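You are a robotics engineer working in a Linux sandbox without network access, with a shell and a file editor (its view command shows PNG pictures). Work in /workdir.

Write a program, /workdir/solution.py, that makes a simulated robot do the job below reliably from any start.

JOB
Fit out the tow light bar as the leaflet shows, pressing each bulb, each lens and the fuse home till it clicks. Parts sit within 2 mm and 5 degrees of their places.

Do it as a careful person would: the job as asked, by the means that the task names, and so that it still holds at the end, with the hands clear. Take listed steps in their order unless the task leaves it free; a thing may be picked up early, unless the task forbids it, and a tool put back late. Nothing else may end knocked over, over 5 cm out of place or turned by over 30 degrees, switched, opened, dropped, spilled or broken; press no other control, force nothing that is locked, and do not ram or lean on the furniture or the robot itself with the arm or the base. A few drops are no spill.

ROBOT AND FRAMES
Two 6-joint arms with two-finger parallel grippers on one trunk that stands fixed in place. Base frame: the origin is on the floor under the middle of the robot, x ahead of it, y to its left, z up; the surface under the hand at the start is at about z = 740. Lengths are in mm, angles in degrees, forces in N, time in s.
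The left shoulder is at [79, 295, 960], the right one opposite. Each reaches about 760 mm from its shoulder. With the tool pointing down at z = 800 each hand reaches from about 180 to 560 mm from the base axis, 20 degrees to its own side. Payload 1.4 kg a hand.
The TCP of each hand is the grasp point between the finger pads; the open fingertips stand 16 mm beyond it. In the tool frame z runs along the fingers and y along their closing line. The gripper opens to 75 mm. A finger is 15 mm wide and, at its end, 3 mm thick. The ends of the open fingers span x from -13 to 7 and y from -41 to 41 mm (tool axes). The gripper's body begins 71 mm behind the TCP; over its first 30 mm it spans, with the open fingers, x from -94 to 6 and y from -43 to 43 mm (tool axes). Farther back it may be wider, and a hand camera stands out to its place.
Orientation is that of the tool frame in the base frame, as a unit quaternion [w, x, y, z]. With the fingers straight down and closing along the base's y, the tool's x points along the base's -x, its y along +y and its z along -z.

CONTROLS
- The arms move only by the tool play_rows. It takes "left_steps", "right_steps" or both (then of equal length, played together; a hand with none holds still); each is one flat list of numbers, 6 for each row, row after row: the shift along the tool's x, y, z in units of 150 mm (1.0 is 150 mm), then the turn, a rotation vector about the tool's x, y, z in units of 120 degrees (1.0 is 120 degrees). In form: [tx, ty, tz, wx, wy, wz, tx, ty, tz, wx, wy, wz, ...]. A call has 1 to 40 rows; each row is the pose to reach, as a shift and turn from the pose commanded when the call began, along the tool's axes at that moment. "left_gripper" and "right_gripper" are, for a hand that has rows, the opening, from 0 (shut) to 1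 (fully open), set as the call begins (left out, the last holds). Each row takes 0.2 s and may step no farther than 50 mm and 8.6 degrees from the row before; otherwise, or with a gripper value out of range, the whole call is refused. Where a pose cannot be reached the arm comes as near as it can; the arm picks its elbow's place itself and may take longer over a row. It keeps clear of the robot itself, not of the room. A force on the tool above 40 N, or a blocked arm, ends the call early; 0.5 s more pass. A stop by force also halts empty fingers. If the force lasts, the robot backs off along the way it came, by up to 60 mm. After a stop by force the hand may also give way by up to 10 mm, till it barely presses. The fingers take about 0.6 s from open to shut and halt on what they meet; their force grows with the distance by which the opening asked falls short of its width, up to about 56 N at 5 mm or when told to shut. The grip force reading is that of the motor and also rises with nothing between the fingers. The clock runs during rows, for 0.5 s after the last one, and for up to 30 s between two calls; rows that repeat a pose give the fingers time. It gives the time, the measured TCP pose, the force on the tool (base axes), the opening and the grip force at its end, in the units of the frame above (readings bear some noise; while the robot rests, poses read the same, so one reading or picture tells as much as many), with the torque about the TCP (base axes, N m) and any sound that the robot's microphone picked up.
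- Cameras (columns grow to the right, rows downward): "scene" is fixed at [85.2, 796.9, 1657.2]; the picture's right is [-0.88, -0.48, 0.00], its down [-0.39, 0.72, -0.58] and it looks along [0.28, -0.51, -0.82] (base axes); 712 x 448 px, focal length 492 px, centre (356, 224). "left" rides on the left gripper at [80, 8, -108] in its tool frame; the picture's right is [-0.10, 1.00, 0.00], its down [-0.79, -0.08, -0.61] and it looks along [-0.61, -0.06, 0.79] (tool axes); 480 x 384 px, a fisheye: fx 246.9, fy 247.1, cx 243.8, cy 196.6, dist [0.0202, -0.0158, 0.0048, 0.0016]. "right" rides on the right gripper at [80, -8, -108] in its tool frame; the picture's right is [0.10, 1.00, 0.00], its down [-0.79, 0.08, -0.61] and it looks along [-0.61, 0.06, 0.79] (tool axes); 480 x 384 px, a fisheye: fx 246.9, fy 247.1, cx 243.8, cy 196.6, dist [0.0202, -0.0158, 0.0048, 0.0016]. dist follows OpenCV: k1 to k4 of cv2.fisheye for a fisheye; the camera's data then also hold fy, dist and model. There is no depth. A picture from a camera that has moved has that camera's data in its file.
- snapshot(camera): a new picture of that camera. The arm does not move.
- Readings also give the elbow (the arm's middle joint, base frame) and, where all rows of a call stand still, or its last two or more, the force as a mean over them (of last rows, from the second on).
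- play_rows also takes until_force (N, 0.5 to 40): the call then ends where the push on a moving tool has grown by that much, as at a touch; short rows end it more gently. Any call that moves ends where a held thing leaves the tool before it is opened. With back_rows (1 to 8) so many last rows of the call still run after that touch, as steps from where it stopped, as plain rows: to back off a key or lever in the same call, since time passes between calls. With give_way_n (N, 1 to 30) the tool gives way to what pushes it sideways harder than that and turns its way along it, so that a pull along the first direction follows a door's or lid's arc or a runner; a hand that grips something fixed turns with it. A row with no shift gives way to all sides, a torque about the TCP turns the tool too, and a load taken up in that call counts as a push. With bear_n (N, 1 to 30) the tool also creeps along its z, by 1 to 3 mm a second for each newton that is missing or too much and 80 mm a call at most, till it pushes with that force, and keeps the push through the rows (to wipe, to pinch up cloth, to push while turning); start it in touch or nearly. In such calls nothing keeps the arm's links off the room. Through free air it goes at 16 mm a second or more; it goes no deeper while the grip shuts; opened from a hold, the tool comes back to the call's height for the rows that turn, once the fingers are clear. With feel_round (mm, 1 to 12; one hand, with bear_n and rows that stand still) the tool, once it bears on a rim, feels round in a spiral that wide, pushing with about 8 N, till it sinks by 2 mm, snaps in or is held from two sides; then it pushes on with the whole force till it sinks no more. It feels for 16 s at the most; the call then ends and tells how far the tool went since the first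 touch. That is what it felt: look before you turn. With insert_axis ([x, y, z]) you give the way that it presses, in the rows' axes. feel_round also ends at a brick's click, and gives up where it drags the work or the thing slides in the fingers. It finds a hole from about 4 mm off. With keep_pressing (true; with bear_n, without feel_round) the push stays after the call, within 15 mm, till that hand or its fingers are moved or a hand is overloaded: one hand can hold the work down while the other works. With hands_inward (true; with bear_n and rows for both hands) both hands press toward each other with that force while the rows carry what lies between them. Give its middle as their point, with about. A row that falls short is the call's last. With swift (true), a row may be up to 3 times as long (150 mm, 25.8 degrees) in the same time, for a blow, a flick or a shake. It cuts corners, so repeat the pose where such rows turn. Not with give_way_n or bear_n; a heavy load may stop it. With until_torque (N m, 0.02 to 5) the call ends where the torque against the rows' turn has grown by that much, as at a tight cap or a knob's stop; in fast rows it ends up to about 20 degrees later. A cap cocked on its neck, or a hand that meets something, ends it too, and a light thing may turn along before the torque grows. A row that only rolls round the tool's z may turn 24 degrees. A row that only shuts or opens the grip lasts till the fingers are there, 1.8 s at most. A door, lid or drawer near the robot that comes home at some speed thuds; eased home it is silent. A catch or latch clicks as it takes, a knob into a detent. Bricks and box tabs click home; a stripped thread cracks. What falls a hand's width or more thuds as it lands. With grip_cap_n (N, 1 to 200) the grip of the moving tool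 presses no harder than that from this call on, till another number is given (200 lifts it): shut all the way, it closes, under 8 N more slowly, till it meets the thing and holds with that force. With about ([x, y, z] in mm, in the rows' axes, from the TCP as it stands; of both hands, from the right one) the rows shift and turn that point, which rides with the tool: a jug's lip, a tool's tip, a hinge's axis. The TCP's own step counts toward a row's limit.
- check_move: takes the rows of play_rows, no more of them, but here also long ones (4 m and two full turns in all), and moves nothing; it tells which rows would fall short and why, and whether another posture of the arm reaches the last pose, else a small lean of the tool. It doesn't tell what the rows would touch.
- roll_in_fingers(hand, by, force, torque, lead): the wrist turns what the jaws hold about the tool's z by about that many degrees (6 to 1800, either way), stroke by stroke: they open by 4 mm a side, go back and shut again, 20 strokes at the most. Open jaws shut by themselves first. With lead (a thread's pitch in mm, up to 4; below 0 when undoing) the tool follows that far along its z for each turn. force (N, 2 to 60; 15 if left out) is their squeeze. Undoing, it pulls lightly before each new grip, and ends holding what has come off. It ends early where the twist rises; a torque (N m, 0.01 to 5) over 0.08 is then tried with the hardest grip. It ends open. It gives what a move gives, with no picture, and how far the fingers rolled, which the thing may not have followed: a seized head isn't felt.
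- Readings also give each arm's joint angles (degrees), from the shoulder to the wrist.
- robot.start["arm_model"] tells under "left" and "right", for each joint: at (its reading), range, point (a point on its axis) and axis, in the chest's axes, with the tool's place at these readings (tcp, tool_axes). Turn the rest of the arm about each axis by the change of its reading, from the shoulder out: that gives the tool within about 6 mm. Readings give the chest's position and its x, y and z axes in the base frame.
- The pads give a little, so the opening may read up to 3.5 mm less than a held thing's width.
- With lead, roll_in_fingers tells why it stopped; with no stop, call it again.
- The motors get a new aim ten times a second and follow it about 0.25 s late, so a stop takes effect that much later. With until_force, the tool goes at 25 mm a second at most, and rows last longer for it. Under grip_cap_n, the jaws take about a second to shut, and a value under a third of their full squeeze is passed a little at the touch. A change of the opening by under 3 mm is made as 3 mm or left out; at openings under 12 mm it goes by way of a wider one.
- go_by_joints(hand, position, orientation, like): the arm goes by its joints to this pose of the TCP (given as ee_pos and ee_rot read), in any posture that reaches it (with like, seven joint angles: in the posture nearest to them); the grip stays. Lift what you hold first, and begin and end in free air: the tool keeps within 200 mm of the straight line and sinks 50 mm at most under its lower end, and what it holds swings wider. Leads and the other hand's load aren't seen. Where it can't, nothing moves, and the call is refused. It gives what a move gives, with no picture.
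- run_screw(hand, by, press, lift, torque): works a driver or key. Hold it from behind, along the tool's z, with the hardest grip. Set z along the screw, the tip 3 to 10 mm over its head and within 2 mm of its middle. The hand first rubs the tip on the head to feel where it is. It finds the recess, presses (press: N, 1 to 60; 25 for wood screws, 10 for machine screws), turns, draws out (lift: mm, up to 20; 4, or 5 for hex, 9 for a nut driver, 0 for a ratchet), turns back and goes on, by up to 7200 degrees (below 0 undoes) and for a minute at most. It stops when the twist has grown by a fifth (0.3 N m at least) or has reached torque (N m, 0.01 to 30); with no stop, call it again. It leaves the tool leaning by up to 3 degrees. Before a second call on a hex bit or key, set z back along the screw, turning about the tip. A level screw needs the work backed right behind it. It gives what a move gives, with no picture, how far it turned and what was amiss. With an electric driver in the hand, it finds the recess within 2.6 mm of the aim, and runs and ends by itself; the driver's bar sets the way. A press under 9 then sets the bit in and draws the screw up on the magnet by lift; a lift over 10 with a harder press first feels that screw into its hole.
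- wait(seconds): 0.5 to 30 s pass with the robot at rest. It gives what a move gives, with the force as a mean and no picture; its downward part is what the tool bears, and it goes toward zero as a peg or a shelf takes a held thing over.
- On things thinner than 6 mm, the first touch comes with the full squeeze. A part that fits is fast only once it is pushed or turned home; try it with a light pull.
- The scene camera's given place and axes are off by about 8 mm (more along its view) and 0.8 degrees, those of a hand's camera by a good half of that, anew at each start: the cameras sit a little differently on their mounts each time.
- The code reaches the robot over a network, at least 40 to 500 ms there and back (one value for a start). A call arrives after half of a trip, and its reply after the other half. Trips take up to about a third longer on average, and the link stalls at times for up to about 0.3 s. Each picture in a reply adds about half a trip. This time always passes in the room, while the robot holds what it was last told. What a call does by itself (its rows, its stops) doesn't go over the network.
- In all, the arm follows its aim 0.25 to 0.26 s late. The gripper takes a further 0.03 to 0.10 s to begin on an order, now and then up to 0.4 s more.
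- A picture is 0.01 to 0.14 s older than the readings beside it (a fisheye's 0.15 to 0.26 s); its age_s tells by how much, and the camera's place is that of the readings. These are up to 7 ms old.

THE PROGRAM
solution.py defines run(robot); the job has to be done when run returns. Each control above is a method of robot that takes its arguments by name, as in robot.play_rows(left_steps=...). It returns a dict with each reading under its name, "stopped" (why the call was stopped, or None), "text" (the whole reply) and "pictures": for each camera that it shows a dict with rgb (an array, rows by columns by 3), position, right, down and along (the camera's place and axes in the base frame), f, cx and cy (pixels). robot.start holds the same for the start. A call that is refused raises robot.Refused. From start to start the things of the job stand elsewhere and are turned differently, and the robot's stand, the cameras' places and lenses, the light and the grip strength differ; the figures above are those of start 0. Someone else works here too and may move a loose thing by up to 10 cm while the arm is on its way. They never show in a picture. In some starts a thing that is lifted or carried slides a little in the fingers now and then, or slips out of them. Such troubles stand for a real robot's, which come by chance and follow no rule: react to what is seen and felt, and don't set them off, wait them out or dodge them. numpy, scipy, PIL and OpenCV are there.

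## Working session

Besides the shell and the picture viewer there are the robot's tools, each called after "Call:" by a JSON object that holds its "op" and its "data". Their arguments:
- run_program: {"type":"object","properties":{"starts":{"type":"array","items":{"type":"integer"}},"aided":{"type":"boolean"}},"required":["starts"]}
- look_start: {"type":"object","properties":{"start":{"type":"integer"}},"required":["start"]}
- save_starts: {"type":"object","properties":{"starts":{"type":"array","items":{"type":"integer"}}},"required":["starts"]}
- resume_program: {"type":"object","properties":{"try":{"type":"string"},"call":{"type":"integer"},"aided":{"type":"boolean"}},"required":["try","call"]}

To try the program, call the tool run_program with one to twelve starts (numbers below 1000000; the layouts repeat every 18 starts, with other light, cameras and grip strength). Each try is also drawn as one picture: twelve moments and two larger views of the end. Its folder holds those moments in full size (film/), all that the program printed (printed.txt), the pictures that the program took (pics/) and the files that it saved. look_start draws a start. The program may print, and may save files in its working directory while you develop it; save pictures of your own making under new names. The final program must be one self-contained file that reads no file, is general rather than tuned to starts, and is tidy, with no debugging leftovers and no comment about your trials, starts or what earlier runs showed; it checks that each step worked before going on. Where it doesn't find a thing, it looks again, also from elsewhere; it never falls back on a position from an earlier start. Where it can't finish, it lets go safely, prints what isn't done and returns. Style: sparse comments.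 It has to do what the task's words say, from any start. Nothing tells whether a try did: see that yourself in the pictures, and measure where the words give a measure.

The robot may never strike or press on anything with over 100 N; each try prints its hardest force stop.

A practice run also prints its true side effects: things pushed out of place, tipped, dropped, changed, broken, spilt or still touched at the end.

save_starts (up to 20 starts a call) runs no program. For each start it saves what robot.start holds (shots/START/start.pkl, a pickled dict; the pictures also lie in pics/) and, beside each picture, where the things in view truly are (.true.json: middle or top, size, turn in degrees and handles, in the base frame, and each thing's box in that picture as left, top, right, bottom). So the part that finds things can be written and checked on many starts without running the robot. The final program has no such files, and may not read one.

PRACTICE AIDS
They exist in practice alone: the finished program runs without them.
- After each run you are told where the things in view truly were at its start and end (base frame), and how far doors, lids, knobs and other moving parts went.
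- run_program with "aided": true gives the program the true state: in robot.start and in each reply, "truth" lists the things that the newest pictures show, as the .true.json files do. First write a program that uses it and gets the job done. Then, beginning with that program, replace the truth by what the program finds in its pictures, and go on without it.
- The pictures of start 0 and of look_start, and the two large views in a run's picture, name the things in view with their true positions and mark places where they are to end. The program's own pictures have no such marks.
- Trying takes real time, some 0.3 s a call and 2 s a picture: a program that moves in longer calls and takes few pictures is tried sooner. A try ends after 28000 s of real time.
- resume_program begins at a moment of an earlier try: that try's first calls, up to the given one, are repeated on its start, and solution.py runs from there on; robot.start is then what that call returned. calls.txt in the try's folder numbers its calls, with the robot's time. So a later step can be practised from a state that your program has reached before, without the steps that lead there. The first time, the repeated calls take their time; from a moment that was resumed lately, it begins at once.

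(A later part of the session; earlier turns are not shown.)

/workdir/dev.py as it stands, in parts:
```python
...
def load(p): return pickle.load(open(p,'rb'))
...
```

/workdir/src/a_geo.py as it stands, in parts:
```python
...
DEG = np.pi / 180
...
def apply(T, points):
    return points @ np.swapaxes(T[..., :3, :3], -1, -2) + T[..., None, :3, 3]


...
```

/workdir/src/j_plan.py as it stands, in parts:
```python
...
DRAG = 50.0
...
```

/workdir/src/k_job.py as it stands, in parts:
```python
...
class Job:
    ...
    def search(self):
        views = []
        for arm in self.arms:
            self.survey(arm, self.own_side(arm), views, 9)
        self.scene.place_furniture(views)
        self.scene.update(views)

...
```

Call:
{"op": "run_program", "data": {"starts": [414,432,422,423,424,427,429,430], "aided": true}}

```text
start 414: the program ran to its end; ended at 1599 s after 879 calls; force stops 0; side effects: none; picture: runs/036_start414/film.png
truly, at the start (base frame, mm): reflector cup middle [312.0, 411.0, 748.0], turned 3.0 degrees; reflector cup middle [544.0, 541.0, 748.0], turned 148.0 degrees; reflector cup middle [641.0, -21.0, 748.0], turned -170.0 degrees; reflector cup middle [731.0, 508.0, 748.0], turned 50.0 degrees; reflector cup middle [675.0, -232.0, 748.0], turned 155.0 degrees; push-in bulb middle [497.0, 237.0, 751.0], turned 118.0 degrees; amber beehive lens middle [506.0, -215.0, 768.0], turned -60.0 degrees; push-in bulb middle [491.0, 407.0, 754.0], turned 76.0 degrees; red beehive lens middle [314.0, 627.0, 768.0], turned 15.0 degrees; push-in bulb middle [482.0, 36.0, 751.0], turned 126.0 degrees; white beehive lens middle [608.0, -320.0, 768.0], turned 53.0 degrees; push-in bulb middle [259.0, 33.0, 751.0],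 turned -168.0 degrees; red beehive lens middle [234.0, -112.0, 768.0], turned 120.0 degrees; push-in bulb middle [494.0, 116.0, 751.0], turned 76.0 degrees; amber beehive lens middle [343.0, 235.0, 768.0], turned -100.0 degrees; green fuse middle [349.0, 10.0, 744.0], turned 22.0 degrees
truly, at the end (base frame, mm): reflector cup middle [560.0, 270.0, 788.0], turned -27.0 degrees; reflector cup middle [561.0, 100.0, 788.0], turned -121.0 degrees; reflector cup middle [560.0, 15.0, 788.0], turned 95.0 degrees; reflector cup middle [560.0, 355.0, 788.0], turned -78.0 degrees; reflector cup middle [560.0, 185.0, 788.0], turned 139.0 degrees; push-in bulb middle [497.0, 237.0, 751.0], turned 118.0 degrees; amber beehive lens middle [506.0, -215.0, 768.0], turned -60.0 degrees; push-in bulb middle [491.0, 407.0, 754.0], turned 76.0 degrees; red beehive lens middle [374.0, 612.0, 768.0], turned 15.0 degrees; push-in bulb middle [494.0, 43.0, 751.0], turned 37.0 degrees; white beehive lens middle [608.0, -320.0, 768.0], turned 53.0 degrees; push-in bulb middle [259.0, 33.0, 751.0], turned -168.0 degrees; red beehive lens middle [234.0, -112.0, 768.0], turned 120.0 degrees; push-in bulb middle [494.0, 116.0, 751.0], turned 76.0 degrees; amber beehive lens middle [343.0, 235.0, 768.0], turned -100.0 degrees; green fuse middle [349.0, 10.0, 744.0], turned 22.0 degrees
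All parts are fitted.

start 432: the program ran to its end; ended at 1165 s after 605 calls; force stops 0; side effects: none; picture: runs/036_start432/film.png
truly, at the start (base frame, mm): reflector cup middle [312.0, 411.0, 748.0], turned 3.0 degrees; reflector cup middle [544.0, 541.0, 748.0], turned 148.0 degrees; reflector cup middle [641.0, -21.0, 748.0], turned -170.0 degrees; reflector cup middle [731.0, 508.0, 748.0], turned 50.0 degrees; reflector cup middle [675.0, -232.0, 748.0], turned 155.0 degrees; push-in bulb middle [497.0, 237.0, 751.0], turned 118.0 degrees; amber beehive lens middle [506.0, -215.0, 768.0], turned -60.0 degrees; push-in bulb middle [491.0, 407.0, 754.0], turned 76.0 degrees; red beehive lens middle [314.0, 627.0, 768.0], turned 15.0 degrees; push-in bulb middle [482.0, 36.0, 751.0], turned 126.0 degrees; white beehive lens middle [608.0, -320.0, 768.0], turned 53.0 degrees; push-in bulb middle [259.0, 33.0, 751.0], turned -168.0 degrees; red beehive lens middle [234.0, -112.0, 768.0], turned 120.0 degrees; push-in bulb middle [494.0, 116.0, 751.0], turned 76.0 degrees; amber beehive lens middle [343.0, 235.0, 768.0], turned -100.0 degrees; green fuse middle [349.0, 10.0, 744.0], turned 22.0 degrees
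truly, at the end (base frame, mm): reflector cup middle [560.0, 270.0, 788.0], turned -58.0 degrees; reflector cup middle [560.0, 186.0, 788.0], turned 90.0 degrees; reflector cup middle [560.0, 15.0, 788.0], turned -139.0 degrees; reflector cup middle [560.0, 355.0, 788.0], turned 31.0 degrees; reflector cup middle [559.0, 100.0, 788.0], turned 38.0 degrees; push-in bulb middle [497.0, 237.0, 751.0], turned 118.0 degrees; amber beehive lens middle [552.0, -138.0, 768.0], turned -58.0 degrees; push-in bulb middle [491.0, 407.0, 754.0], turned 76.0 degrees; red beehive lens middle [314.0, 627.0, 768.0], turned 15.0 degrees; push-in bulb middle [482.0, 36.0, 751.0], turned 126.0 degrees; white beehive lens middle [608.0, -320.0, 768.0], turned 53.0 degrees; push-in bulb middle [259.0, 33.0, 751.0], turned -168.0 degrees; red beehive lens middle [234.0, -112.0, 768.0], turned 120.0 degrees; push-in bulb middle [497.0, 115.0, 751.0], turned 31.0 degrees; amber beehive lens middle [343.0, 235.0, 768.0], turned -100.0 degrees; green fuse middle [349.0, 10.0, 744.0], turned 22.0 degrees
All parts are fitted.

start 422: the program ran to its end; ended at 1223 s after 575 calls; force stops 0; side effects: none; picture: runs/036_start422/film.png
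truly, at the start (base frame, mm): reflector cup middle [612.0, 418.0, 748.0], turned -75.0 degrees; reflector cup middle [389.0, 368.0, 748.0], turned -67.0 degrees; reflector cup middle [687.0, -168.0, 748.0], turned -158.0 degrees; reflector cup middle [624.0, 570.0, 748.0], turned -71.0 degrees; reflector cup middle [532.0, -360.0, 748.0], turned -35.0 degrees; push-in bulb middle [622.0, 106.0, 751.0], turned 66.0 degrees; amber beehive lens middle [423.0, -336.0, 768.0], turned -1.0 degrees; push-in bulb middle [485.0, 33.0, 751.0], turned 115.0 degrees; red beehive lens middle [467.0, 345.0, 768.0], turned -88.0 degrees; push-in bulb middle [363.0, 52.0, 751.0], turned 146.0 degrees; white beehive lens middle [376.0, -190.0, 768.0], turned -66.0 degrees; push-in bulb middle [640.0, 309.0, 751.0], turned 34.0 degrees; red beehive lens middle [340.0, 197.0, 768.0], turned -72.0 degrees; push-in bulb middle [519.0, -225.0, 751.0], turned -142.0 degrees; amber beehive lens middle [371.0, 522.0, 768.0], turned 93.0 degrees; green fuse middle [336.0, -21.0, 744.0], turned -74.0 degrees
truly, at the end (base frame, mm): reflector cup middle [560.0, 50.0, 788.0], turned 74.0 degrees; reflector cup middle [560.0, 305.0, 788.0], turned -81.0 degrees; reflector cup middle [560.0, 220.0, 788.0], turned 162.0 degrees; reflector cup middle [559.0, 135.0, 788.0], turned -115.0 degrees; reflector cup middle [560.0, -35.0, 788.0], turned -5.0 degrees; push-in bulb middle [622.0, 106.0, 751.0], turned 66.0 degrees; amber beehive lens middle [423.0, -336.0, 768.0], turned -1.0 degrees; push-in bulb middle [490.0, 36.0, 751.0], turned 48.0 degrees; red beehive lens middle [467.0, 345.0, 768.0], turned -88.0 degrees; push-in bulb middle [363.0, 52.0, 751.0], turned 146.0 degrees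; white beehive lens middle [376.0, -190.0, 768.0], turned -66.0 degrees; push-in bulb middle [640.0, 309.0, 751.0], turned 34.0 degrees; red beehive lens middle [334.0, 191.0, 768.0], turned -71.0 degrees; push-in bulb middle [522.0, -229.0, 751.0], turned -76.0 degrees; amber beehive lens middle [371.0, 522.0, 768.0], turned 93.0 degrees; green fuse middle [336.0, -21.0, 744.0], turned -74.0 degrees
All parts are fitted.

start 423: the program ran to its end; ended at 998 s after 540 calls; force stops 0; side effects: none; picture: runs/036_start423/film.png
truly, at the start (base frame, mm): reflector cup middle [336.0, 501.0, 748.0], turned 96.0 degrees; reflector cup middle [398.0, 377.0, 748.0], turned 148.0 degrees; reflector cup middle [503.0, -269.0, 748.0], turned 52.0 degrees; reflector cup middle [623.0, 543.0, 748.0], turned 37.0 degrees; reflector cup middle [685.0, -355.0, 748.0], turned 7.0 degrees; push-in bulb middle [492.0, 44.0, 751.0], turned -48.0 degrees; amber beehive lens middle [267.0, -218.0, 768.0], turned 85.0 degrees; push-in bulb middle [392.0, 133.0, 751.0], turned 25.0 degrees; red beehive lens middle [612.0, 395.0, 768.0], turned 24.0 degrees; push-in bulb middle [398.0, 269.0, 751.0], turned -176.0 degrees; white beehive lens middle [398.0, -306.0, 768.0], turned 163.0 degrees; push-in bulb middle [349.0, -167.0, 751.0], turned 135.0 degrees; red beehive lens middle [455.0, -181.0, 768.0], turned 8.0 degrees; push-in bulb middle [602.0, -242.0, 751.0], turned 13.0 degrees; amber beehive lens middle [292.0, 199.0, 768.0], turned -144.0 degrees; green fuse middle [331.0, -49.0, 744.0], turned -61.0 degrees
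truly, at the end (base frame, mm): 
Stopped: no cup could be fitted
Not fitted: cup 2, cup 3

start 424: the program ran to its end; ended at 957 s after 518 calls; force stops 0; side effects: none; picture: runs/036_start424/film.png
truly, at the start (base frame, mm): reflector cup middle [663.0, 480.0, 748.0], turned -118.0 degrees; reflector cup middle [517.0, 601.0, 748.0], turned 6.0 degrees; reflector cup middle [427.0, -243.0, 748.0], turned -81.0 degrees; reflector cup middle [286.0, 483.0, 748.0], turned -115.0 degrees; reflector cup middle [685.0, -177.0, 748.0], turned 137.0 degrees; push-in bulb middle [435.0, 451.0, 751.0], turned -57.0 degrees; amber beehive lens middle [589.0, -313.0, 768.0], turned 42.0 degrees; push-in bulb middle [311.0, 59.0, 751.0], turned -152.0 degrees; red beehive lens middle [312.0, 226.0, 768.0], turned -61.0 degrees; push-in bulb middle [392.0, -154.0, 751.0], turned -170.0 degrees; white beehive lens middle [308.0, -242.0, 768.0], turned -101.0 degrees; push-in bulb middle [243.0, 102.0, 751.0], turned 123.0 degrees; red beehive lens middle [488.0, -175.0, 768.0], turned -178.0 degrees; push-in bulb middle [383.0, 361.0, 751.0], turned -87.0 degrees; amber beehive lens middle [526.0, 404.0, 768.0], turned -122.0 degrees; green fuse middle [299.0, -63.0, 744.0], turned 150.0 degrees
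truly, at the end (base frame, mm): reflector cup middle [511.0, 50.0, 788.0], turned -177.0 degrees; reflector cup middle [510.0, 220.0, 788.0], turned -39.0 degrees; reflector cup middle [510.0, -36.0, 788.0], turned -66.0 degrees; reflector cup middle [635.0, -163.0, 748.0], turned 69.0 degrees; reflector cup middle [637.0, -23.0, 749.0], turned 136.0 degrees; push-in bulb middle [435.0, 451.0, 751.0], turned -57.0 degrees; amber beehive lens middle [589.0, -313.0, 768.0], turned 42.0 degrees; push-in bulb middle [311.0, 59.0, 751.0], turned -152.0 degrees; red beehive lens middle [312.0, 226.0, 768.0], turned -61.0 degrees; push-in bulb middle [392.0, -154.0, 751.0], turned -170.0 degrees; white beehive lens middle [308.0, -242.0, 768.0], turned -101.0 degrees; push-in bulb middle [243.0, 102.0, 751.0], turned 123.0 degrees; red beehive lens middle [488.0, -175.0, 768.0], turned -178.0 degrees; push-in bulb middle [383.0, 361.0, 751.0], turned -87.0 degrees; amber beehive lens middle [526.0, 404.0, 768.0], turned -122.0 degrees; green fuse middle [299.0, -63.0, 744.0], turned 150.0 degrees
Stopped: no cup could be fitted
Not fitted: cup 3, cup 5

start 427: the program ran to its end; ended at 1568 s after 857 calls; force stops 0; side effects: none; picture: runs/036_start427/film.png
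truly, at the start (base frame, mm): reflector cup middle [680.0, 345.0, 748.0], turned -139.0 degrees; reflector cup middle [360.0, 404.0, 748.0], turned -78.0 degrees; reflector cup middle [370.0, -255.0, 748.0], turned 179.0 degrees; reflector cup middle [269.0, 227.0, 748.0], turned 13.0 degrees; reflector cup middle [560.0, -473.0, 748.0], turned 160.0 degrees; push-in bulb middle [559.0, 292.0, 751.0], turned -164.0 degrees; amber beehive lens middle [454.0, -501.0, 768.0], turned 174.0 degrees; push-in bulb middle [342.0, -140.0, 751.0], turned -91.0 degrees; red beehive lens middle [590.0, 422.0, 768.0], turned -108.0 degrees; push-in bulb middle [334.0, 77.0, 751.0], turned -82.0 degrees; white beehive lens middle [677.0, -220.0, 768.0], turned -38.0 degrees; push-in bulb middle [360.0, 143.0, 751.0], turned -165.0 degrees; red beehive lens middle [442.0, -271.0, 768.0], turned 154.0 degrees; amber beehive lens middle [451.0, 296.0, 768.0], turned 93.0 degrees; green fuse middle [553.0, -372.0, 744.0], turned 90.0 degrees; bulb block middle [443.0, -37.0, 749.0], turned -90.0 degrees
truly, at the end (base frame, mm): reflector cup middle [560.0, -185.0, 788.0], turned 119.0 degrees; reflector cup middle [560.0, 155.0, 788.0], turned -109.0 degrees; reflector cup middle [565.0, -97.0, 799.0], turned 156.0 degrees; reflector cup middle [560.0, 70.0, 788.0], turned 165.0 degrees; reflector cup middle [325.0, 245.0, 749.0], turned -58.0 degrees; push-in bulb middle [559.0, 289.0, 751.0], turned -122.0 degrees; amber beehive lens middle [454.0, -501.0, 768.0], turned 174.0 degrees; push-in bulb middle [342.0, -140.0, 751.0], turned -91.0 degrees; red beehive lens middle [590.0, 422.0, 768.0], turned -108.0 degrees; push-in bulb middle [334.0, 77.0, 751.0], turned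 -81.0 degrees; white beehive lens middle [677.0, -220.0, 768.0], turned -38.0 degrees; push-in bulb middle [360.0, 143.0, 751.0], turned -165.0 degrees; red beehive lens middle [441.0, -272.0, 768.0], turned 154.0 degrees; push-in bulb middle [613.0, 91.0, 751.0], turned -158.0 degrees; amber beehive lens middle [451.0, 296.0, 768.0], turned 93.0 degrees; green fuse middle [553.0, -372.0, 744.0], turned 90.0 degrees
Stopped: no cup could be fitted
Not fitted: cup 2, cup 3

start 429: the program ran to its end; ended at 1036 s after 484 calls; force stops 0; side effects: none; picture: runs/036_start429/film.png
truly, at the start (base frame, mm): reflector cup middle [471.0, 193.0, 748.0], turned -3.0 degrees; reflector cup middle [234.0, 72.0, 748.0], turned -160.0 degrees; reflector cup middle [295.0, -305.0, 748.0], turned -64.0 degrees; reflector cup middle [663.0, 189.0, 748.0], turned 18.0 degrees; reflector cup middle [574.0, -243.0, 748.0], turned 99.0 degrees; push-in bulb middle [433.0, 46.0, 751.0], turned -25.0 degrees; amber beehive lens middle [256.0, -533.0, 768.0], turned 158.0 degrees; push-in bulb middle [441.0, -182.0, 751.0], turned 90.0 degrees; red beehive lens middle [291.0, -129.0, 768.0], turned -31.0 degrees; push-in bulb middle [574.0, 12.0, 751.0], turned 135.0 degrees; white beehive lens middle [660.0, -453.0, 768.0], turned -115.0 degrees; push-in bulb middle [411.0, -303.0, 751.0], turned -87.0 degrees; red beehive lens middle [396.0, -509.0, 768.0], turned 165.0 degrees; push-in bulb middle [392.0, 165.0, 751.0], turned -108.0 degrees; amber beehive lens middle [341.0, 320.0, 768.0], turned 93.0 degrees; green fuse middle [328.0, -14.0, 744.0], turned 91.0 degrees
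truly, at the end (base frame, mm): reflector cup middle [476.0, 248.0, 762.0], turned -177.0 degrees; reflector cup middle [509.0, -150.0, 788.0], turned -80.0 degrees; reflector cup middle [510.0, 19.0, 788.0], turned -3.0 degrees; reflector cup middle [509.0, -65.0, 788.0], turned 129.0 degrees; amber beehive lens middle [256.0, -533.0, 768.0], turned 158.0 degrees; push-in bulb middle [574.0, 12.0, 751.0], turned 135.0 degrees; white beehive lens middle [291.0, 61.0, 763.0], turned -66.0 degrees; push-in bulb middle [411.0, -303.0, 751.0], turned -87.0 degrees; red beehive lens middle [396.0, -509.0, 768.0], turned 165.0 degrees; push-in bulb middle [392.0, 165.0, 751.0], turned -108.0 degrees; amber beehive lens middle [341.0, 320.0, 768.0], turned 93.0 degrees
Stopped: no cup could be fitted
Not fitted: cup 1, cup 5

start 430: the program ran to its end; ended at 1318 s after 573 calls; force stops 0; side effects: none; picture: runs/036_start430/film.png
truly, at the start (base frame, mm): reflector cup middle [242.0, 43.0, 748.0], turned 47.0 degrees; reflector cup middle [477.0, 69.0, 748.0], turned -15.0 degrees; reflector cup middle [566.0, -625.0, 748.0], turned 172.0 degrees; reflector cup middle [649.0, -111.0, 748.0], turned 173.0 degrees; reflector cup middle [579.0, -714.0, 748.0], turned 118.0 degrees; push-in bulb middle [298.0, -402.0, 751.0], turned -146.0 degrees; amber beehive lens middle [225.0, -562.0, 768.0], turned -85.0 degrees; push-in bulb middle [576.0, -308.0, 751.0], turned 20.0 degrees; red beehive lens middle [584.0, 88.0, 768.0], turned 43.0 degrees; push-in bulb middle [441.0, -145.0, 751.0], turned -62.0 degrees; white beehive lens middle [339.0, -625.0, 768.0], turned 33.0 degrees; push-in bulb middle [480.0, -584.0, 751.0], turned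 41.0 degrees; red beehive lens middle [414.0, -508.0, 768.0], turned -1.0 degrees; push-in bulb middle [341.0, -493.0, 751.0], turned 14.0 degrees; amber beehive lens middle [206.0, -120.0, 768.0], turned 174.0 degrees; green fuse middle [576.0, -142.0, 744.0], turned 62.0 degrees
truly, at the end (base frame, mm): 
Stopped: no cup could be fitted
Not fitted: cup 2, cup 3
```

```bash
cd /workdir; grep -h "DRAG" runs/036_*/log.txt | cut -c1-130; for s in 423 424; do echo == $s; grep "MOVE\|TROUBLE" runs/036_start$s/log.txt | cut -c1-110 | head -34; done
```

```text
67 DRAG [167.7 322.4 14.6] 694.76 left 13.23 -22 56.00 [-49.2 -8.7]
82 DRAGGED cup [-187.4 34.7 0.5] 1.50 False
82 DRAG [-19.7 357.1 15.0] 534.29 left 13.04 -22 52.00 [-43.3 -25.0]
96 DRAGGED bulb [-56.4 -128.4 -2.9] 2.23 False
96 DRAG [114.2 -415.5 14.8] 614.19 right 18.55 44 52.00 [-50.0 0.0]
113 DRAGGED cup [-32.2 -3.1 -0.9] 2.61 False
80 DRAG [125.0 -303.8 14.7] 638.14 right 13.09 -22 52.00 [-47.0 -17.1]
95 DRAGGED bulb [-159.6 -52.6 -2.2] 2.12 False
95 DRAG [-34.6 -356.4 12.5] 471.43 left 13.77 -22 52.00 [-38.3 32.1]
110 DRAGGED bulb [0.4 2.6 -1.1] 2.61 True
110 DRAG [63.0 434.6 15.0] 623.26 left 15.56 44 52.00 [-43.3 -25.0]
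125 DRAGGED cup [-31.8 -14.3 -0.9] 3.30 False
76 DRAG [122.4 -440.6 15.4] 623.37 right 15.59 44 52.00 [-49.2 8.7]
92 DRAGGED bulb [-85.5 107.2 -3.0] 1.50 False
92 DRAG [36.9 -333.4 12.4] 537.67 right 17.26 -44 52.00 [-38.3 -32.1]
104 DRAGGED bulb [-0.7 -0.3 0.6] 2.67 True
104 DRAG [62.2 457.6 15.2] 596.95 left 15.54 44 52.00 [-47.0 -17.1]
122 DRAGGED red lens [-7.3 -148.4 -1.1] 1.86 False
66 DRAG [149.6 345.8 14.0] 632.98 left 13.28 22 52.00 [-50.0 0.0]
82 DRAGGED cup [-20.5 -4.1 -1.1] 2.10 False
82 DRAG [129.0 341.7 12.9] 612.12 left 16.61 -44 52.00 [-47.0 17.1]
96 DRAGGED cup [-27.5 5.9 0.3] 2.54 False
96 DRAG [170.8 -314.2 14.5] 628.00 right 13.35 22 52.00 [-43.3 -25.0]
109 DRAGGED amber lens [-91.3 -134.6 0.6] 2.03 False
70 DRAG [119.0 361.4 14.4] 607.48 left 15.58 -44 52.00 [-49.2 -8.7]
87 DRAGGED bulb [-113.1 -54.0 -2.7] 2.33 False
87 DRAG [5.9 307.4 11.7] 492.77 left 13.28 0 52.00 [-43.3 -25.0]
107 DRAGGED bulb [0.2 0.6 0.5] 5.18 True
107 DRAG [-0.9 -455.0 15.0] 507.30 right 15.70 44 52.00 [-43.3 25.0]
122 DRAGGED fuse [-0.4 97.2 -11.5] 2.86 False
67 DRAG [150.1 255.2 14.3] 604.85 left 15.55 44 52.00 [-49.2 8.7]
84 DRAGGED cup [-27.3 7.2 -1.2] 1.89 False
84 DRAG [122.9 262.3 13.1] 576.75 left 15.55 44 52.00 [-49.2 8.7]
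98 DRAGGED cup [-33.6 5.1 0.5] 2.54 False
98 DRAG [-39.4 256.3 13.7] 419.40 left 12.05 0 52.00 [-47.0 17.1]
108 DRAGGED cup [-47.0 17.1 0.0] 0.37 True
67 DRAG [69.0 -448.1 14.7] 658.61 right 15.54 -44 52.00 [-38.3 32.1]
83 DRAGGED cup [-25.5 18.0 -1.8] 3.12 False
83 DRAG [43.5 -430.1 12.9] 627.47 right 15.72 -44 52.00 [-32.1 38.3]
97 DRAGGED cup [-24.7 17.9 0.3] 2.35 False
97 DRAG [137.1 151.7 14.8] 611.03 right 17.61 -44 52.00 [-25.0 -43.3]
112 DRAGGED fuse [-65.2 -33.4 -11.1] 2.68 False
67 DRAG [167.8 324.0 14.3] 694.98 left 17.45 -44 56.00 [-50.0 0.0]
83 DRAGGED cup [-185.2 32.3 0.2] 1.50 False
83 DRAG [-17.4 356.3 14.5] 535.56 left 13.04 -22 52.00 [-43.3 -25.0]
94 DRAGGED cup [-14.7 -16.5 -1.4] 1.92 False
94 DRAG [114.3 -414.0 13.8] 615.27 right 14.04 22 52.00 [-47.0 17.1]
106 DRAGGED cup [-47.0 17.1 0.0] 0.31 True
== 423
98 TROUBLE right arm: held back
122 MOVE cup [-163.3 290.8 14.7] left 0.02 cup 4 20.00
151 MOVE cup [-222.8 415.4 13.4] left 0.03 cup 5 20.00
165 TROUBLE SABOTAGE cup 5 [-59.7 41.2 108.6]
167 TROUBLE lost the cup
178 MOVE cup [-123.1 215.6 11.9] left 0.03 cup 5 20.00
210 MOVE cup [-57.0 -354.1 13.3] right 0.11 cup 1 24.00
237 MOVE cup [57.4 -412.8 14.0] right 0.53 cup 2 32.00
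239 TROUBLE the cup is no longer there
250 MOVE cup [-218.3 -83.7 21.9] left 8.58 [-275.0 280.0 21.9] 4.00
254 TROUBLE the cup is no longer there
265 MOVE cup [75.6 -411.9 21.7] right 12.62 [-275.0 -420.0 21.9] 36.00
287 MOVE cup [-275.9 -420.7 21.8] right 1.62 [-215.0 -500.0 16.3] 46.00
306 TROUBLE no cup is in sight and in reach
346 MOVE cup [19.2 444.2 21.9] left 10.80 [-135.0 300.0 21.9] 28.00
368 MOVE cup [-215.1 -500.1 2.9] right 2.80 [-275.0 -40.0 22.9] 55.34
394 TROUBLE no cup is in sight and in reach
436 MOVE cup [-137.2 282.8 21.9] left 3.80 [-195.0 200.0 16.3] 46.00
459 MOVE cup [-282.6 -36.9 21.9] left 2.29 [-135.0 280.0 16.3] 50.00
485 MOVE cup [-138.6 281.3 12.9] left 0.05 cup 3 20.00
500 TROUBLE SABOTAGE cup 3 [-63.5 41.7 112.5]
502 TROUBLE lost the cup
512 MOVE cup [-82.2 38.4 22.0] left 11.20 [-275.0 280.0 21.9] 12.00
== 424
109 MOVE cup [-83.3 -378.0 13.5] right 0.02 cup 1 20.00
143 MOVE cup [-225.7 348.7 13.0] left 0.08 cup 4 16.00
151 TROUBLE the cup is not between the fingers as it should be
166 MOVE cup [-158.1 331.9 14.8] left 0.03 cup 4 20.00
180 TROUBLE SABOTAGE cup 4 [-62.4 -40.4 112.5]
182 TROUBLE lost the cup
193 MOVE cup [6.3 466.1 14.3] left 0.10 cup 4 24.00
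221 MOVE cup [100.6 347.0 13.1] left 0.52 cup 2 32.00
250 MOVE cup [135.2 -327.4 21.8] right 11.67 [-95.0 -420.0 21.9] 36.00
274 MOVE cup [-95.0 -420.0 21.9] right 2.78 [125.0 -160.0 16.3] 50.00
276 TROUBLE the cup is no longer there
287 MOVE cup [-95.0 -427.4 22.3] right 7.39 [125.0 -160.0 16.3] 50.00
308 MOVE cup [-194.5 -219.0 22.0] right 15.90 [-95.0 -420.0 21.9] 4.00
310 TROUBLE the cup is no longer there
322 MOVE cup [-83.3 42.6 3.4] left 14.76 [-275.0 180.0 3.0] 12.00
345 MOVE cup [-276.3 187.7 2.2] left 4.63 [-95.0 -420.0 22.9] 54.00
347 TROUBLE no room to take the cup this way
358 MOVE cup [-277.9 188.7 1.3] left 9.62 [-95.0 -420.0 22.9] 54.00
384 MOVE cup [-109.9 -385.6 12.6] right 1.78 cup 3 44.00
398 TROUBLE SABOTAGE cup 3 [-48.8 -43.5 114.6]
400 TROUBLE lost the cup
410 MOVE cup [-63.1 -60.0 22.0] right 18.30 [-75.0 -420.0 21.9] 28.00
437 MOVE cup [138.7 -504.7 2.8] right 17.30 [-75.0 -420.0 3.0] 36.00
439 TROUBLE the cup is no longer there
451 TROUBLE no cup is in sight and in reach
494 MOVE cup [-85.7 -419.3 21.8] right 4.89 [125.0 -300.0 16.3] 50.00
```

```bash
cd /workdir && cat > an64.py <<'E'
from dev import *
import re
for run in sys.argv[1:]:
    start,log=load(f'runs/{run}/calls.pkl'); S=load(f'runs/{run}/states.pkl'); base=S[max(S)]['base']
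    L=open(f'runs/{run}/log.txt').read().split('\n')
    def cups(i):
        return [(apply(base,np.array([t['centre']]))[0],t['tilt']) for t in log[i][2].get('truth',[]) if t['name'].startswith('reflector')]
    ds=[l for l in L if ' DRAG ' in l]; es=[l for l in L if ' DRAGGED ' in l]
    for d,e in zip(ds,es):
        a,b=int(d.split()[0]),int(e.split()[0]); p=np.array(re.search(r'\[(.*?)\]',d)[1].split(),float)
        seen=[]
        for i in range(a,b):
            if log[i][0]=='snapshot':
                c=[x for x in cups(i) if norm(x[0][:2]-p[:2])<110]
                if c: c=min(c,key=lambda x:norm(x[0]-p)); seen.append(f"{i}:{(c[0]-p*(1,1,0)).round()} t{c[1]}")
        print(run[-3:],' '.join(d.split()[5:]),'|',' '.join(seen))
    del log
E
python an64.py $(ls runs | grep 036_)
```

```text
414 694.76 left 13.23 -22 56.00 [-49.2 -8.7] | 69:[ 4. -1.  4.] t0 81:[-42. -12.  17.] t90
414 534.29 left 13.04 -22 52.00 [-43.3 -25.0] | 83:[ 4. -3.  4.] t0 95:[-47. -15.  17.] t90
414 614.19 right 18.55 44 52.00 [-50.0 0.0] | 99:[ 1. -3.  4.] t0 112:[-29.  -6.   4.] t0
422 638.14 right 13.09 -22 52.00 [-47.0 -17.1] | 81:[ 2. -0.  5.] t0 94:[-47. -10.  18.] t90
422 471.43 left 13.77 -22 52.00 [-38.3 32.1] | 
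422 623.26 left 15.56 44 52.00 [-43.3 -25.0] | 112:[ 1. -1.  5.] t0 124:[-32. -17.   5.] t0
423 623.37 right 15.59 44 52.00 [-49.2 8.7] | 78:[4. 1. 3.] t0 91:[-50.  30.  17.] t90
423 537.67 right 17.26 -44 52.00 [-38.3 -32.1] | 93:[ 35. -77.  17.] t90
423 596.95 left 15.54 44 52.00 [-47.0 -17.1] | 107:[2. 1. 3.] t0 121:[-36. -13.  16.] t90
424 632.98 left 13.28 22 52.00 [-50.0 0.0] | 68:[ 3. -3.  4.] t0 81:[-21.  -7.   4.] t0
424 612.12 left 16.61 -44 52.00 [-47.0 17.1] | 83:[-0. -2.  4.] t0 95:[-27.   3.   4.] t0
424 628.00 right 13.35 22 52.00 [-43.3 -25.0] | 99:[4. 0. 4.] t0 108:[-38. -22.  17.] t90
427 607.48 left 15.58 -44 52.00 [-49.2 -8.7] | 74:[ 5. -1.  0.] t0 86:[-46.  -3.  13.] t90
427 492.77 left 13.28 0 52.00 [-43.3 -25.0] | 88:[67. 51. 13.] t90 91:[67. 51. 13.] t90 93:[67. 51. 13.] t90 96:[67. 51. 13.] t90
427 507.30 right 15.70 44 52.00 [-43.3 25.0] | 109:[ 5. -2.  0.] t0 121:[-32.  22.  13.] t90
429 604.85 left 15.55 44 52.00 [-49.2 8.7] | 70:[3. 0. 4.] t0 83:[-26.   7.   4.] t0
429 576.75 left 15.55 44 52.00 [-49.2 8.7] | 85:[ 1. -0.  4.] t0 97:[-33.   8.   4.] t0
429 419.40 left 12.05 0 52.00 [-47.0 17.1] | 99:[0. 3. 4.] t0 107:[-48.  19.  17.] t90
430 658.61 right 15.54 -44 52.00 [-38.3 32.1] | 69:[2. 3. 3.] t0 82:[-23.  21.   3.] t0
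430 627.47 right 15.72 -44 52.00 [-32.1 38.3] | 84:[3. 3. 3.] t0 96:[-21.  20.   3.] t0
430 611.03 right 17.61 -44 52.00 [-25.0 -43.3] | 99:[4. 6. 3.] t0 111:[-31. -32.  16.] t90
432 694.98 left 17.45 -44 56.00 [-50.0 0.0] | 70:[ 4. -4.  3.] t0 82:[-43. -23.  17.] t90
432 535.56 left 13.04 -22 52.00 [-43.3 -25.0] | 84:[ 2. -3.  3.] t0 93:[-15. -20.   3.] t0
432 615.27 right 14.04 22 52.00 [-47.0 17.1] | 97:[ 1. -6.  3.] t0 105:[-46.   6.  16.] t90
```

```bash
cd /workdir; cat > an65.py <<'E'
from dev import *
import re
for run in sys.argv[1:]:
    start,log=load(f'runs/{run}/calls.pkl'); S=load(f'runs/{run}/states.pkl'); base=S[max(S)]['base']
    L=[l for l in open(f'runs/{run}/log.txt').read().split('\n') if re.search(' (MOVE|TROUBLE) ',l)]
    def cups(i):
        return [(apply(base,np.array([t['centre']]))[0],t['tilt'],t['yaw']) for t in log[i][2].get('truth',[]) if t['name'].startswith('reflector')]
    print('==',run)
    for n,l in enumerate(L):
        if ' MOVE ' not in l: continue
        a=int(l.split()[0]); b=next((int(m.split()[0]) for m in L[n+1:] if ' MOVE ' in m),len(log))
        v=[np.array(x.split(),float) for x in re.findall(r'\[(.*?)\]',l)]; p=v[0]
        if abs(p[2]-14)<4 and len(v)==1 and not (n+1<len(L) and 'TROUBLE' in L[n+1]): continue
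        first=next(i for i in range(a,len(log)) if log[i][0]=='snapshot')
        c=[x for x in cups(first) if norm(x[0][:2]-p[:2])<60]
        st=S[min(first+1,max(S))]; near=min(st['loose'],key=lambda x:norm(x[1][:3,3]-p))[1]
        ctr=(near@(0,0,-5.5,1))[:3]
        t=f"truth d={(c[0][0]-ctr)[:2].round()} t{c[0][1]} axis {(c[0][2]-90)%360:.0f} vs {np.arctan2(*near[1::-1,2])/DEG%360:.0f}" if c else 'PHANTOM'
        tr=[m.split(' ',2)[2][:34] for m in L[n+1:n+3] if 'TROUBLE' in m and int(m.split()[0])<=b and 'MOVE' not in L[n+1]]
        print(a,p.round(),'->',v[1].round() if len(v)>1 else 'slot',t,tr[:1])
    del log
E
python an65.py $(ls runs | grep 036_) | sed 's/\. / /g; s/\.\]/]/g; s/  */ /g'
```

```text
== 036_start414
145 [ 82 -419 14] -> slot truth d=[ 2 -3] t0 axis 59 vs 203 ['SABOTAGE cup 1 [-52.2 41.4 111.2]']
171 [-158 -134 14] -> slot truth d=[ 3 -2] t30 axis 54 vs 181 ['cup 3 does not go in']
324 [57 90 14] -> slot truth d=[64 34] t0 axis 243 vs 246 ['the cup is no longer there']
338 [ 78 -206 14] -> slot truth d=[ 3 -2] t0 axis 100 vs 242 ['SABOTAGE cup 1 [-57.3 41.5 114.7]']
378 [-61 344 22] -> [-315 120 22] truth d=[ 1 -1] t90 axis 28 vs 28 []
399 [-316 118 22] -> [-175 -460 16] truth d=[ 2 -2] t90 axis 61 vs 59 []
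424 [-106 -162 14] -> slot truth d=[-62 7] t0 axis 154 vs 297 ['the cup is no longer there']
436 [ 92 301 22] -> [-235 -380 22] truth d=[ 6 -1] t90 axis 9 vs 189 ['the cup is no longer there']
449 [117 311 22] -> [-235 -380 22] truth d=[6 1] t90 axis 9 vs 187 []
478 [-233 -379 22] -> [-175 -280 16] truth d=[ 1 -2] t90 axis 271 vs 89 []
554 [ -98 -166 22] -> [-315 20 22] truth d=[-62 7] t0 axis 154 vs 298 ['the cup is no longer there']
567 [-91 12 22] -> [-315 20 22] PHANTOM ['the cup is no longer there']
580 [-175 -462 2] -> [-175 -280 23] truth d=[ 0 -2] t180 axis 229 vs 152 []
606 [-212 -296 14] -> slot truth d=[-1 -2] t0 axis 104 vs 185 ['no cup is in sight and in reach']
808 [-129 -147 14] -> [-235 -380 14] truth d=[ 2 10] t0 axis 154 vs 79 ['right arm: held back']
== 036_start422
149 [ 52 284 14] -> slot truth d=[ 0 -0] t0 axis 195 vs 175 ['SABOTAGE cup 3 [-49.6 -39.7 110.5]']
239 [-94 -38 14] -> slot truth d=[-27 63] t180 axis 193 vs 295 ['the cup is no longer there']
254 [ 81 -306 22] -> [-215 180 22] truth d=[ 2 -6] t90 axis 190 vs 21 ['the cup is no longer there']
276 [-94 -25 14] -> slot truth d=[-26 62] t180 axis 193 vs 293 ['the cup is no longer there']
289 [-96 -39 14] -> slot truth d=[-5 -2] t180 axis 193 vs 112 ['left arm: held back']
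318 [-92 -49 15] -> slot truth d=[5 8] t140 axis 193 vs 89 ['SABOTAGE cup 4 [-64.9 39.2 111.7]']
351 [-180 139 22] -> [-315 140 22] truth d=[ 0 -2] t90 axis 169 vs 351 []
370 [ 72 -310 21] -> [-255 -420 22] truth d=[ 1 -6] t90 axis 190 vs 194 []
400 [-224 -112 22] -> [ 85 -360 16] PHANTOM ['the cup is no longer there']
415 [-315 140 22] -> [-215 -240 16] truth d=[ 2 -2] t90 axis 240 vs 59 []
437 [-257 -417 22] -> [-155 -240 16] PHANTOM []
495 [-216 -241 1] -> [-215 180 23] PHANTOM []
522 [-215 180 22] -> [-215 -240 16] truth d=[ 2 -2] t90 axis 61 vs 60 []
== 036_start423
151 [-223 415 13] -> slot truth d=[ 0 -0] t0 axis 6 vs 164 ['SABOTAGE cup 5 [-59.7 41.2 108.6]']
237 [ 57 -413 14] -> slot truth d=[ 27 -82] t90 axis 355 vs 239 ['the cup is no longer there']
250 [-218 -84 22] -> [-275 280 22] PHANTOM ['the cup is no longer there']
265 [ 76 -412 22] -> [-275 -420 22] truth d=[3 1] t90 axis 355 vs 356 []
287 [-276 -421 22] -> [-215 -500 16] truth d=[3 2] t90 axis 300 vs 300 ['no cup is in sight and in reach']
346 [ 19 444 22] -> [-135 300 22] truth d=[3 2] t90 axis 23 vs 200 []
368 [-215 -500 3] -> [-275 -40 23] truth d=[2 1] t180 axis 344 vs 123 ['no cup is in sight and in reach']
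436 [-137 283 22] -> [-195 200 16] truth d=[2 1] t90 axis 276 vs 276 []
459 [-283 -37 22] -> [-135 280 16] PHANTOM []
485 [-139 281 13] -> slot PHANTOM ['SABOTAGE cup 3 [-63.5 41.7 112.5]']
512 [-82 38 22] -> [-275 280 22] PHANTOM []
== 036_start424
143 [-226 349 13] -> slot truth d=[-2 -3] t0 axis 155 vs 207 ['the cup is not between the fingers']
166 [-158 332 15] -> slot truth d=[-1 -2] t0 axis 159 vs 12 ['SABOTAGE cup 4 [-62.4 -40.4 112.5]']
250 [ 135 -327 22] -> [ -95 -420 22] truth d=[4 1] t90 axis 31 vs 33 []
274 [ -95 -420 22] -> [ 125 -160 16] truth d=[ 1 -2] t90 axis 269 vs 269 ['the cup is no longer there']
287 [ -95 -427 22] -> [ 125 -160 16] truth d=[ 2 -2] t90 axis 269 vs 270 []
308 [-194 -219 22] -> [ -95 -420 22] PHANTOM ['the cup is no longer there']
322 [-83 43 3] -> [-275 180 3] truth d=[2 3] t146 axis 247 vs 117 []
345 [-276 188 2] -> [ -95 -420 23] PHANTOM ['no room to take the cup this way']
358 [-278 189 1] -> [ -95 -420 23] PHANTOM []
384 [-110 -386 13] -> slot truth d=[-0 -1] t0 axis 349 vs 229 ['SABOTAGE cup 3 [-48.8 -43.5 114.6]']
410 [-63 -60 22] -> [ -75 -420 22] truth d=[-1 1] t90 axis 172 vs 352 []
437 [ 139 -505 3] -> [ -75 -420 3] PHANTOM ['the cup is no longer there']
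494 [ -86 -419 22] -> [ 125 -300 16] truth d=[ 1 -1] t90 axis 281 vs 282 []
== 036_start427
150 [-192 -242 15] -> slot truth d=[3 2] t0 axis 89 vs 77 ['SABOTAGE cup 1 [-53.8 -41.0 107.8]']
176 [-292 242 14] -> slot truth d=[4 0] t0 axis 283 vs 273 ['the cup is not between the fingers']
203 [-330 169 15] -> slot truth d=[ 4 -1] t0 axis 286 vs 277 ['cup 4 is not home']
243 [ 3 91 62] -> slot truth d=[ 2 -3] t0 axis 62 vs 59 ['the cup is not between the fingers']
259 [-213 -88 22] -> [-315 -300 22] PHANTOM ['the cup is no longer there']
276 [ 69 331 22] -> [-235 -240 22] truth d=[-14 1] t90 axis 179 vs 171 ['the cup is no longer there']
291 [ -34 -436 22] -> [-235 -240 22] truth d=[3 1] t90 axis 150 vs 331 []
315 [-235 -240 22] -> [-235 260 16] truth d=[5 2] t90 axis 120 vs 301 []
336 [ 72 355 22] -> [-235 -240 22] PHANTOM []
361 [-235 -242 22] -> [-235 260 16] PHANTOM ['right arm: held back']
403 [-326 -187 22] -> [-315 -320 22] truth d=[4 1] t90 axis 209 vs 209 []
422 [-315 -320 22] -> [-235 260 16] truth d=[1 0] t90 axis 270 vs 270 ['right arm: held back']
469 [-316 -300 22] -> [-235 260 16] truth d=[3 2] t90 axis 0 vs 1 ['right arm: held back']
511 [-315 -298 22] -> [-275 0 16] truth d=[3 1] t90 axis 359 vs 359 []
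556 [-253 220 23] -> [-215 360 22] PHANTOM ['the cup is no longer there']
572 [-101 -209 22] -> [-215 -340 22] truth d=[3 2] t90 axis 0 vs 179 []
593 [-214 -338 22] -> [-275 -0 16] truth d=[-2 1] t90 axis 91 vs 271 ['no cup is in sight and in reach']
657 [-276 5 3] -> [-195 -0 23] truth d=[5 1] t180 axis 185 vs 138 []
682 [-226 26 13] -> slot truth d=[4 1] t0 axis 154 vs 121 ['SABOTAGE cup 2 [-55.9 -42.8 108.8]']
709 [ -84 -120 14] -> slot truth d=[ 5 -2] t34 axis 62 vs 289 ['cup 2 is not home']
755 [-187 114 22] -> [-235 -240 22] PHANTOM ['the cup is no longer there']
768 [-227 277 2] -> [-215 -340 23] truth d=[5 0] t180 axis 314 vs 134 []
795 [-215 -340 22] -> [-235 260 16] truth d=[3 3] t90 axis 270 vs 270 ['the cup is no longer there']
817 [-216 -326 22] -> [-235 260 16] truth d=[4 1] t90 axis 270 vs 90 []
839 [-254 222 22] -> [-275 -0 16] truth d=[-34 102] t180 axis 212 vs 15 ['the cup is no longer there']
== 036_start429
139 [-276 138 15] -> slot truth d=[-0 -0] t0 axis 110 vs 284 ['SABOTAGE cup 2 [-50.6 -42.7 107.3]']
222 [ 189 -395 13] -> slot PHANTOM ['SABOTAGE cup 5 [-50.5 42.3 115.0]']
255 [-94 268 22] -> [ 25 320 22] truth d=[2 2] t90 axis 342 vs 339 ['the cup is no longer there']
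270 [-82 272 22] -> [-235 240 22] truth d=[ 1 -0] t90 axis 342 vs 347 []
289 [-235 240 22] -> [ 65 320 16] truth d=[0 1] t90 axis 265 vs 266 ['left arm: held back']
309 [-236 238 22] -> [ 65 320 16] truth d=[-0 0] t90 axis 265 vs 266 ['left arm: held back']
332 [-236 238 23] -> [ 65 320 16] truth d=[0 1] t90 axis 265 vs 266 ['left arm: held back']
353 [-239 238 23] -> [ 65 320 16] truth d=[0 1] t90 axis 265 vs 266 ['left arm: held back']
374 [-237 237 23] -> [ 65 320 16] truth d=[-0 1] t90 axis 265 vs 265 ['left arm: held back']
395 [-239 237 23] -> [ 65 320 16] truth d=[1 1] t90 axis 265 vs 265 ['left arm: held back']
416 [-239 238 24] -> [-295 340 22] truth d=[0 1] t90 axis 265 vs 267 ['left arm: held back']
436 [-240 237 24] -> [-35 320 22] truth d=[3 2] t90 axis 265 vs 267 []
468 [-78 -96 22] -> [-235 -200 22] truth d=[-40 -3] t0 axis 31 vs 233 ['the cup is no longer there']
== 036_start430
136 [-269 308 14] -> slot truth d=[3 3] t0 axis 317 vs 275 ['SABOTAGE cup 2 [-56.7 41.3 107.8]']
222 [103 121 22] -> [-195 460 22] truth d=[3 8] t90 axis 51 vs 45 ['the cup is no longer there']
237 [106 118 22] -> [-195 460 22] truth d=[4 6] t90 axis 51 vs 49 []
257 [-196 463 22] -> [-115 340 16] truth d=[2 3] t90 axis 62 vs 62 []
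287 [-163 -200 22] -> [-175 360 22] PHANTOM ['the cup is no longer there']
302 [-76 -49 21] -> [-175 260 22] PHANTOM ['right arm: held back']
497 [-79 -60 22] -> [-195 260 22] PHANTOM ['right arm: held back']
519 [-78 -60 22] -> [-195 260 22] PHANTOM []
551 [-195 261 22] -> [-175 440 16] PHANTOM []
== 036_start432
133 [-250 226 14] -> slot truth d=[ 0 -1] t0 axis 273 vs 45 ['SABOTAGE cup 4 [-50.2 42.2 110.1]']
223 [127 301 22] -> [-175 -460 22] truth d=[ 5 -3] t90 axis 0 vs 354 []
248 [-172 -462 22] -> [-175 -280 16] truth d=[ 1 -2] t90 axis 306 vs 308 []
273 [ 84 -400 14] -> slot PHANTOM ['the cup is no longer there']
287 [ 60 -405 22] -> [-175 -460 22] PHANTOM []
308 [-173 -462 22] -> [-115 -380 16] PHANTOM []
332 [-111 -380 14] -> slot PHANTOM ['SABOTAGE cup 2 [-61.9 41.4 113.4]']
361 [-172 -278 2] -> [-295 -40 23] PHANTOM []
383 [-295 -40 22] -> [-235 -380 22] truth d=[-1 -3] t90 axis 270 vs 90 []
409 [-235 -377 21] -> [-175 -280 16] truth d=[-0 -5] t90 axis 150 vs 330 []
431 [-177 -283 13] -> slot truth d=[-1 -3] t0 axis 224 vs 351 ['no cup is in sight and in reach']
499 [-61 -34 3] -> [-315 -440 3] truth d=[-4 -1] t65 axis 344 vs 109 []
526 [-197 -148 22] -> [-235 -380 22] PHANTOM ['the cup is no longer there']
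542 [61 26 3] -> [-235 -380 3] PHANTOM ['the cup is no longer there']
558 [-269 -137 22] -> [-215 -480 22] PHANTOM ['the cup is no longer there']
```

```bash
cd /workdir && cat tr.py; grep -n "^29[0-9] \|^289 " runs/036_start429/log.txt | cut -c1-150; python tr.py 036_start429 289 300 | cut -c1-220
```

```text
"""python tr.py RUN a b: per-call trace with the truth of the held/nearest part"""
from dev import *
np.set_printoptions(precision=1)
NAME={'reflector':'cup','push-in':'bulb','amber':'amber lens','red':'red lens','white':'white lens','green':'fuse'}
CZ={'cup':-5.5,'bulb':-7.7,'fuse':-6.3}
def barframe(ST):
    b=ST[max(ST)]['base'];p=-b[:3,3];return shift(-(510 if p[0]<535 else 560),-(round((p[1]-35)/50)*50+35),-741)
def truths(r,B): return [(NAME[t['name'].split()[0]],apply(B,np.array([t['centre']]))[0],t['tilt'],t['yaw']) for t in r.get('truth',[]) if t['name'].split()[0] in NAME]
def f(v): return '['+' '.join(f'{x:.1f}' for x in v)+']'
if __name__=='__main__':
  run=sys.argv[1];S,L=load(f'runs/{run}/calls.pkl');ST=load(f'runs/{run}/states.pkl');B=barframe(ST)
  notes={}
  for l in open(f'runs/{run}/log.txt'):
    if l.strip(): notes.setdefault(int(l.split()[0]),[]).append(l.split(None,1)[1].strip())
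  for a,b in zip(sys.argv[2::2],sys.argv[3::2]):
   for k in range(int(a)-1,int(b)):
    n,kw,r=L[k];extra=' | '.join(x[:60] for x in notes.get(k+1,[]) if x.split()[0] not in('step','touch'))
    if n!='play_rows': print(k+1,n,extra);continue
    side='left' if 'left_steps' in kw else 'right';s=ST.get(k+1,ST[k])[side];ld=s['load'] or ST[k][side]['load'];T=truths(r,B)
    c=(s['pose']@ld[1]@[0,0,CZ.get(ld[0],12.5),1])[:3] if ld else s['pose'][:3,3]
    T=[t for t in T if not ld or t[0]==ld[0]];t=min(T,key=lambda t:norm(t[1]-c)) if T else None
    o=np.array([0,0,0]) if abs(c[0])>25 else np.array([0,-245 if c[1]<-215 else round(c[1]/85)*85,0])
    tilt=f(untwist(s['pose']@ld[1])[3:5]/DEG) if ld and (s['pose']@ld[1])[2,2]>.7 else ''
    print(k+1,side[0],f(c-o),tilt,'true',*((t[0][:3] if not ld else '',f(t[1]-o).replace('.0',''),t[2]) if t else ()),'F',f(r[side+'_ft_force']),'w',r[side+'_grip_width'],'SNAP'*('heard' in r['text']),(r['stopped'] or '')[15:50],extra[:40] if not extra.startswith('press') else '')
    if k+1==int(b): print()
146:289 bar 83 0.61 [0.7 0.8 -0.4]
147:289 MOVE cup [-235.0 240.0 21.9] left 0.67 [65.0 320.0 16.3] 50.00
148:291 bar 112 0.64 [-0.2 -1.4 0.6]
149:291 hover 1.66 42.50
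150:291 take [-1.4 -2.2 0.3] 1.66 42.50
151:295 TROUBLE left arm: held back
289 snapshot bar 83 0.61 [0.7 0.8 -0.4] | MOVE cup [-235.0 240.0 21.9] left 0.67 [65.0 320.0 16.3] 50.
290 l [-235.1 240.9 98.5]  true cup [-236 243 21] 90 F [-0.3 0.4 0.2] w 74.5   
291 snapshot bar 112 0.64 [-0.2 -1.4 0.6] | hover 1.66 42.50 | take [-1.4 -2.2 0.3] 1.66 42.50
292 l [-235.9 237.3 89.0]  true cup [-236 243 21] 90 F [-1.1 -0.6 0.0] w 54.6   
293 l [-236.7 238.5 59.1]  true cup [-236 243 21] 90 F [0.5 0.3 1.2] w 54.6   
294 l [-237.7 242.7 60.5]  true cup [-236 243 21] 90 F [-2.0 1.8 18.2] w 52.5   
295 l [-238.7 244.0 63.8]  true cup [-236 243 21] 90 F [0.0 -0.8 0.7] w 51.8   TROUBLE left arm: held back
296 l [-239.5 244.4 64.6]  true cup [-236 243 21] 90 F [0.1 0.2 -0.4] w 51.8   
297 l [-239.7 244.4 64.8]  true cup [-236 243 21] 90 F [-0.1 0.8 0.4] w 61.9   
298 l [-238.6 244.5 92.7]  true cup [-236 243 21] 90 F [-1.1 0.5 0.4] w 61.9   
299 l [-238.4 244.3 122.3]  true cup [-236 243 21] 90 F [-1.5 0.2 -0.6] w 61.9   
300 r [-322.3 -519.6 236.2]  true amb [-254 -468 27] 0 F [0.0 0.4 -0.8] w 74.9   
```

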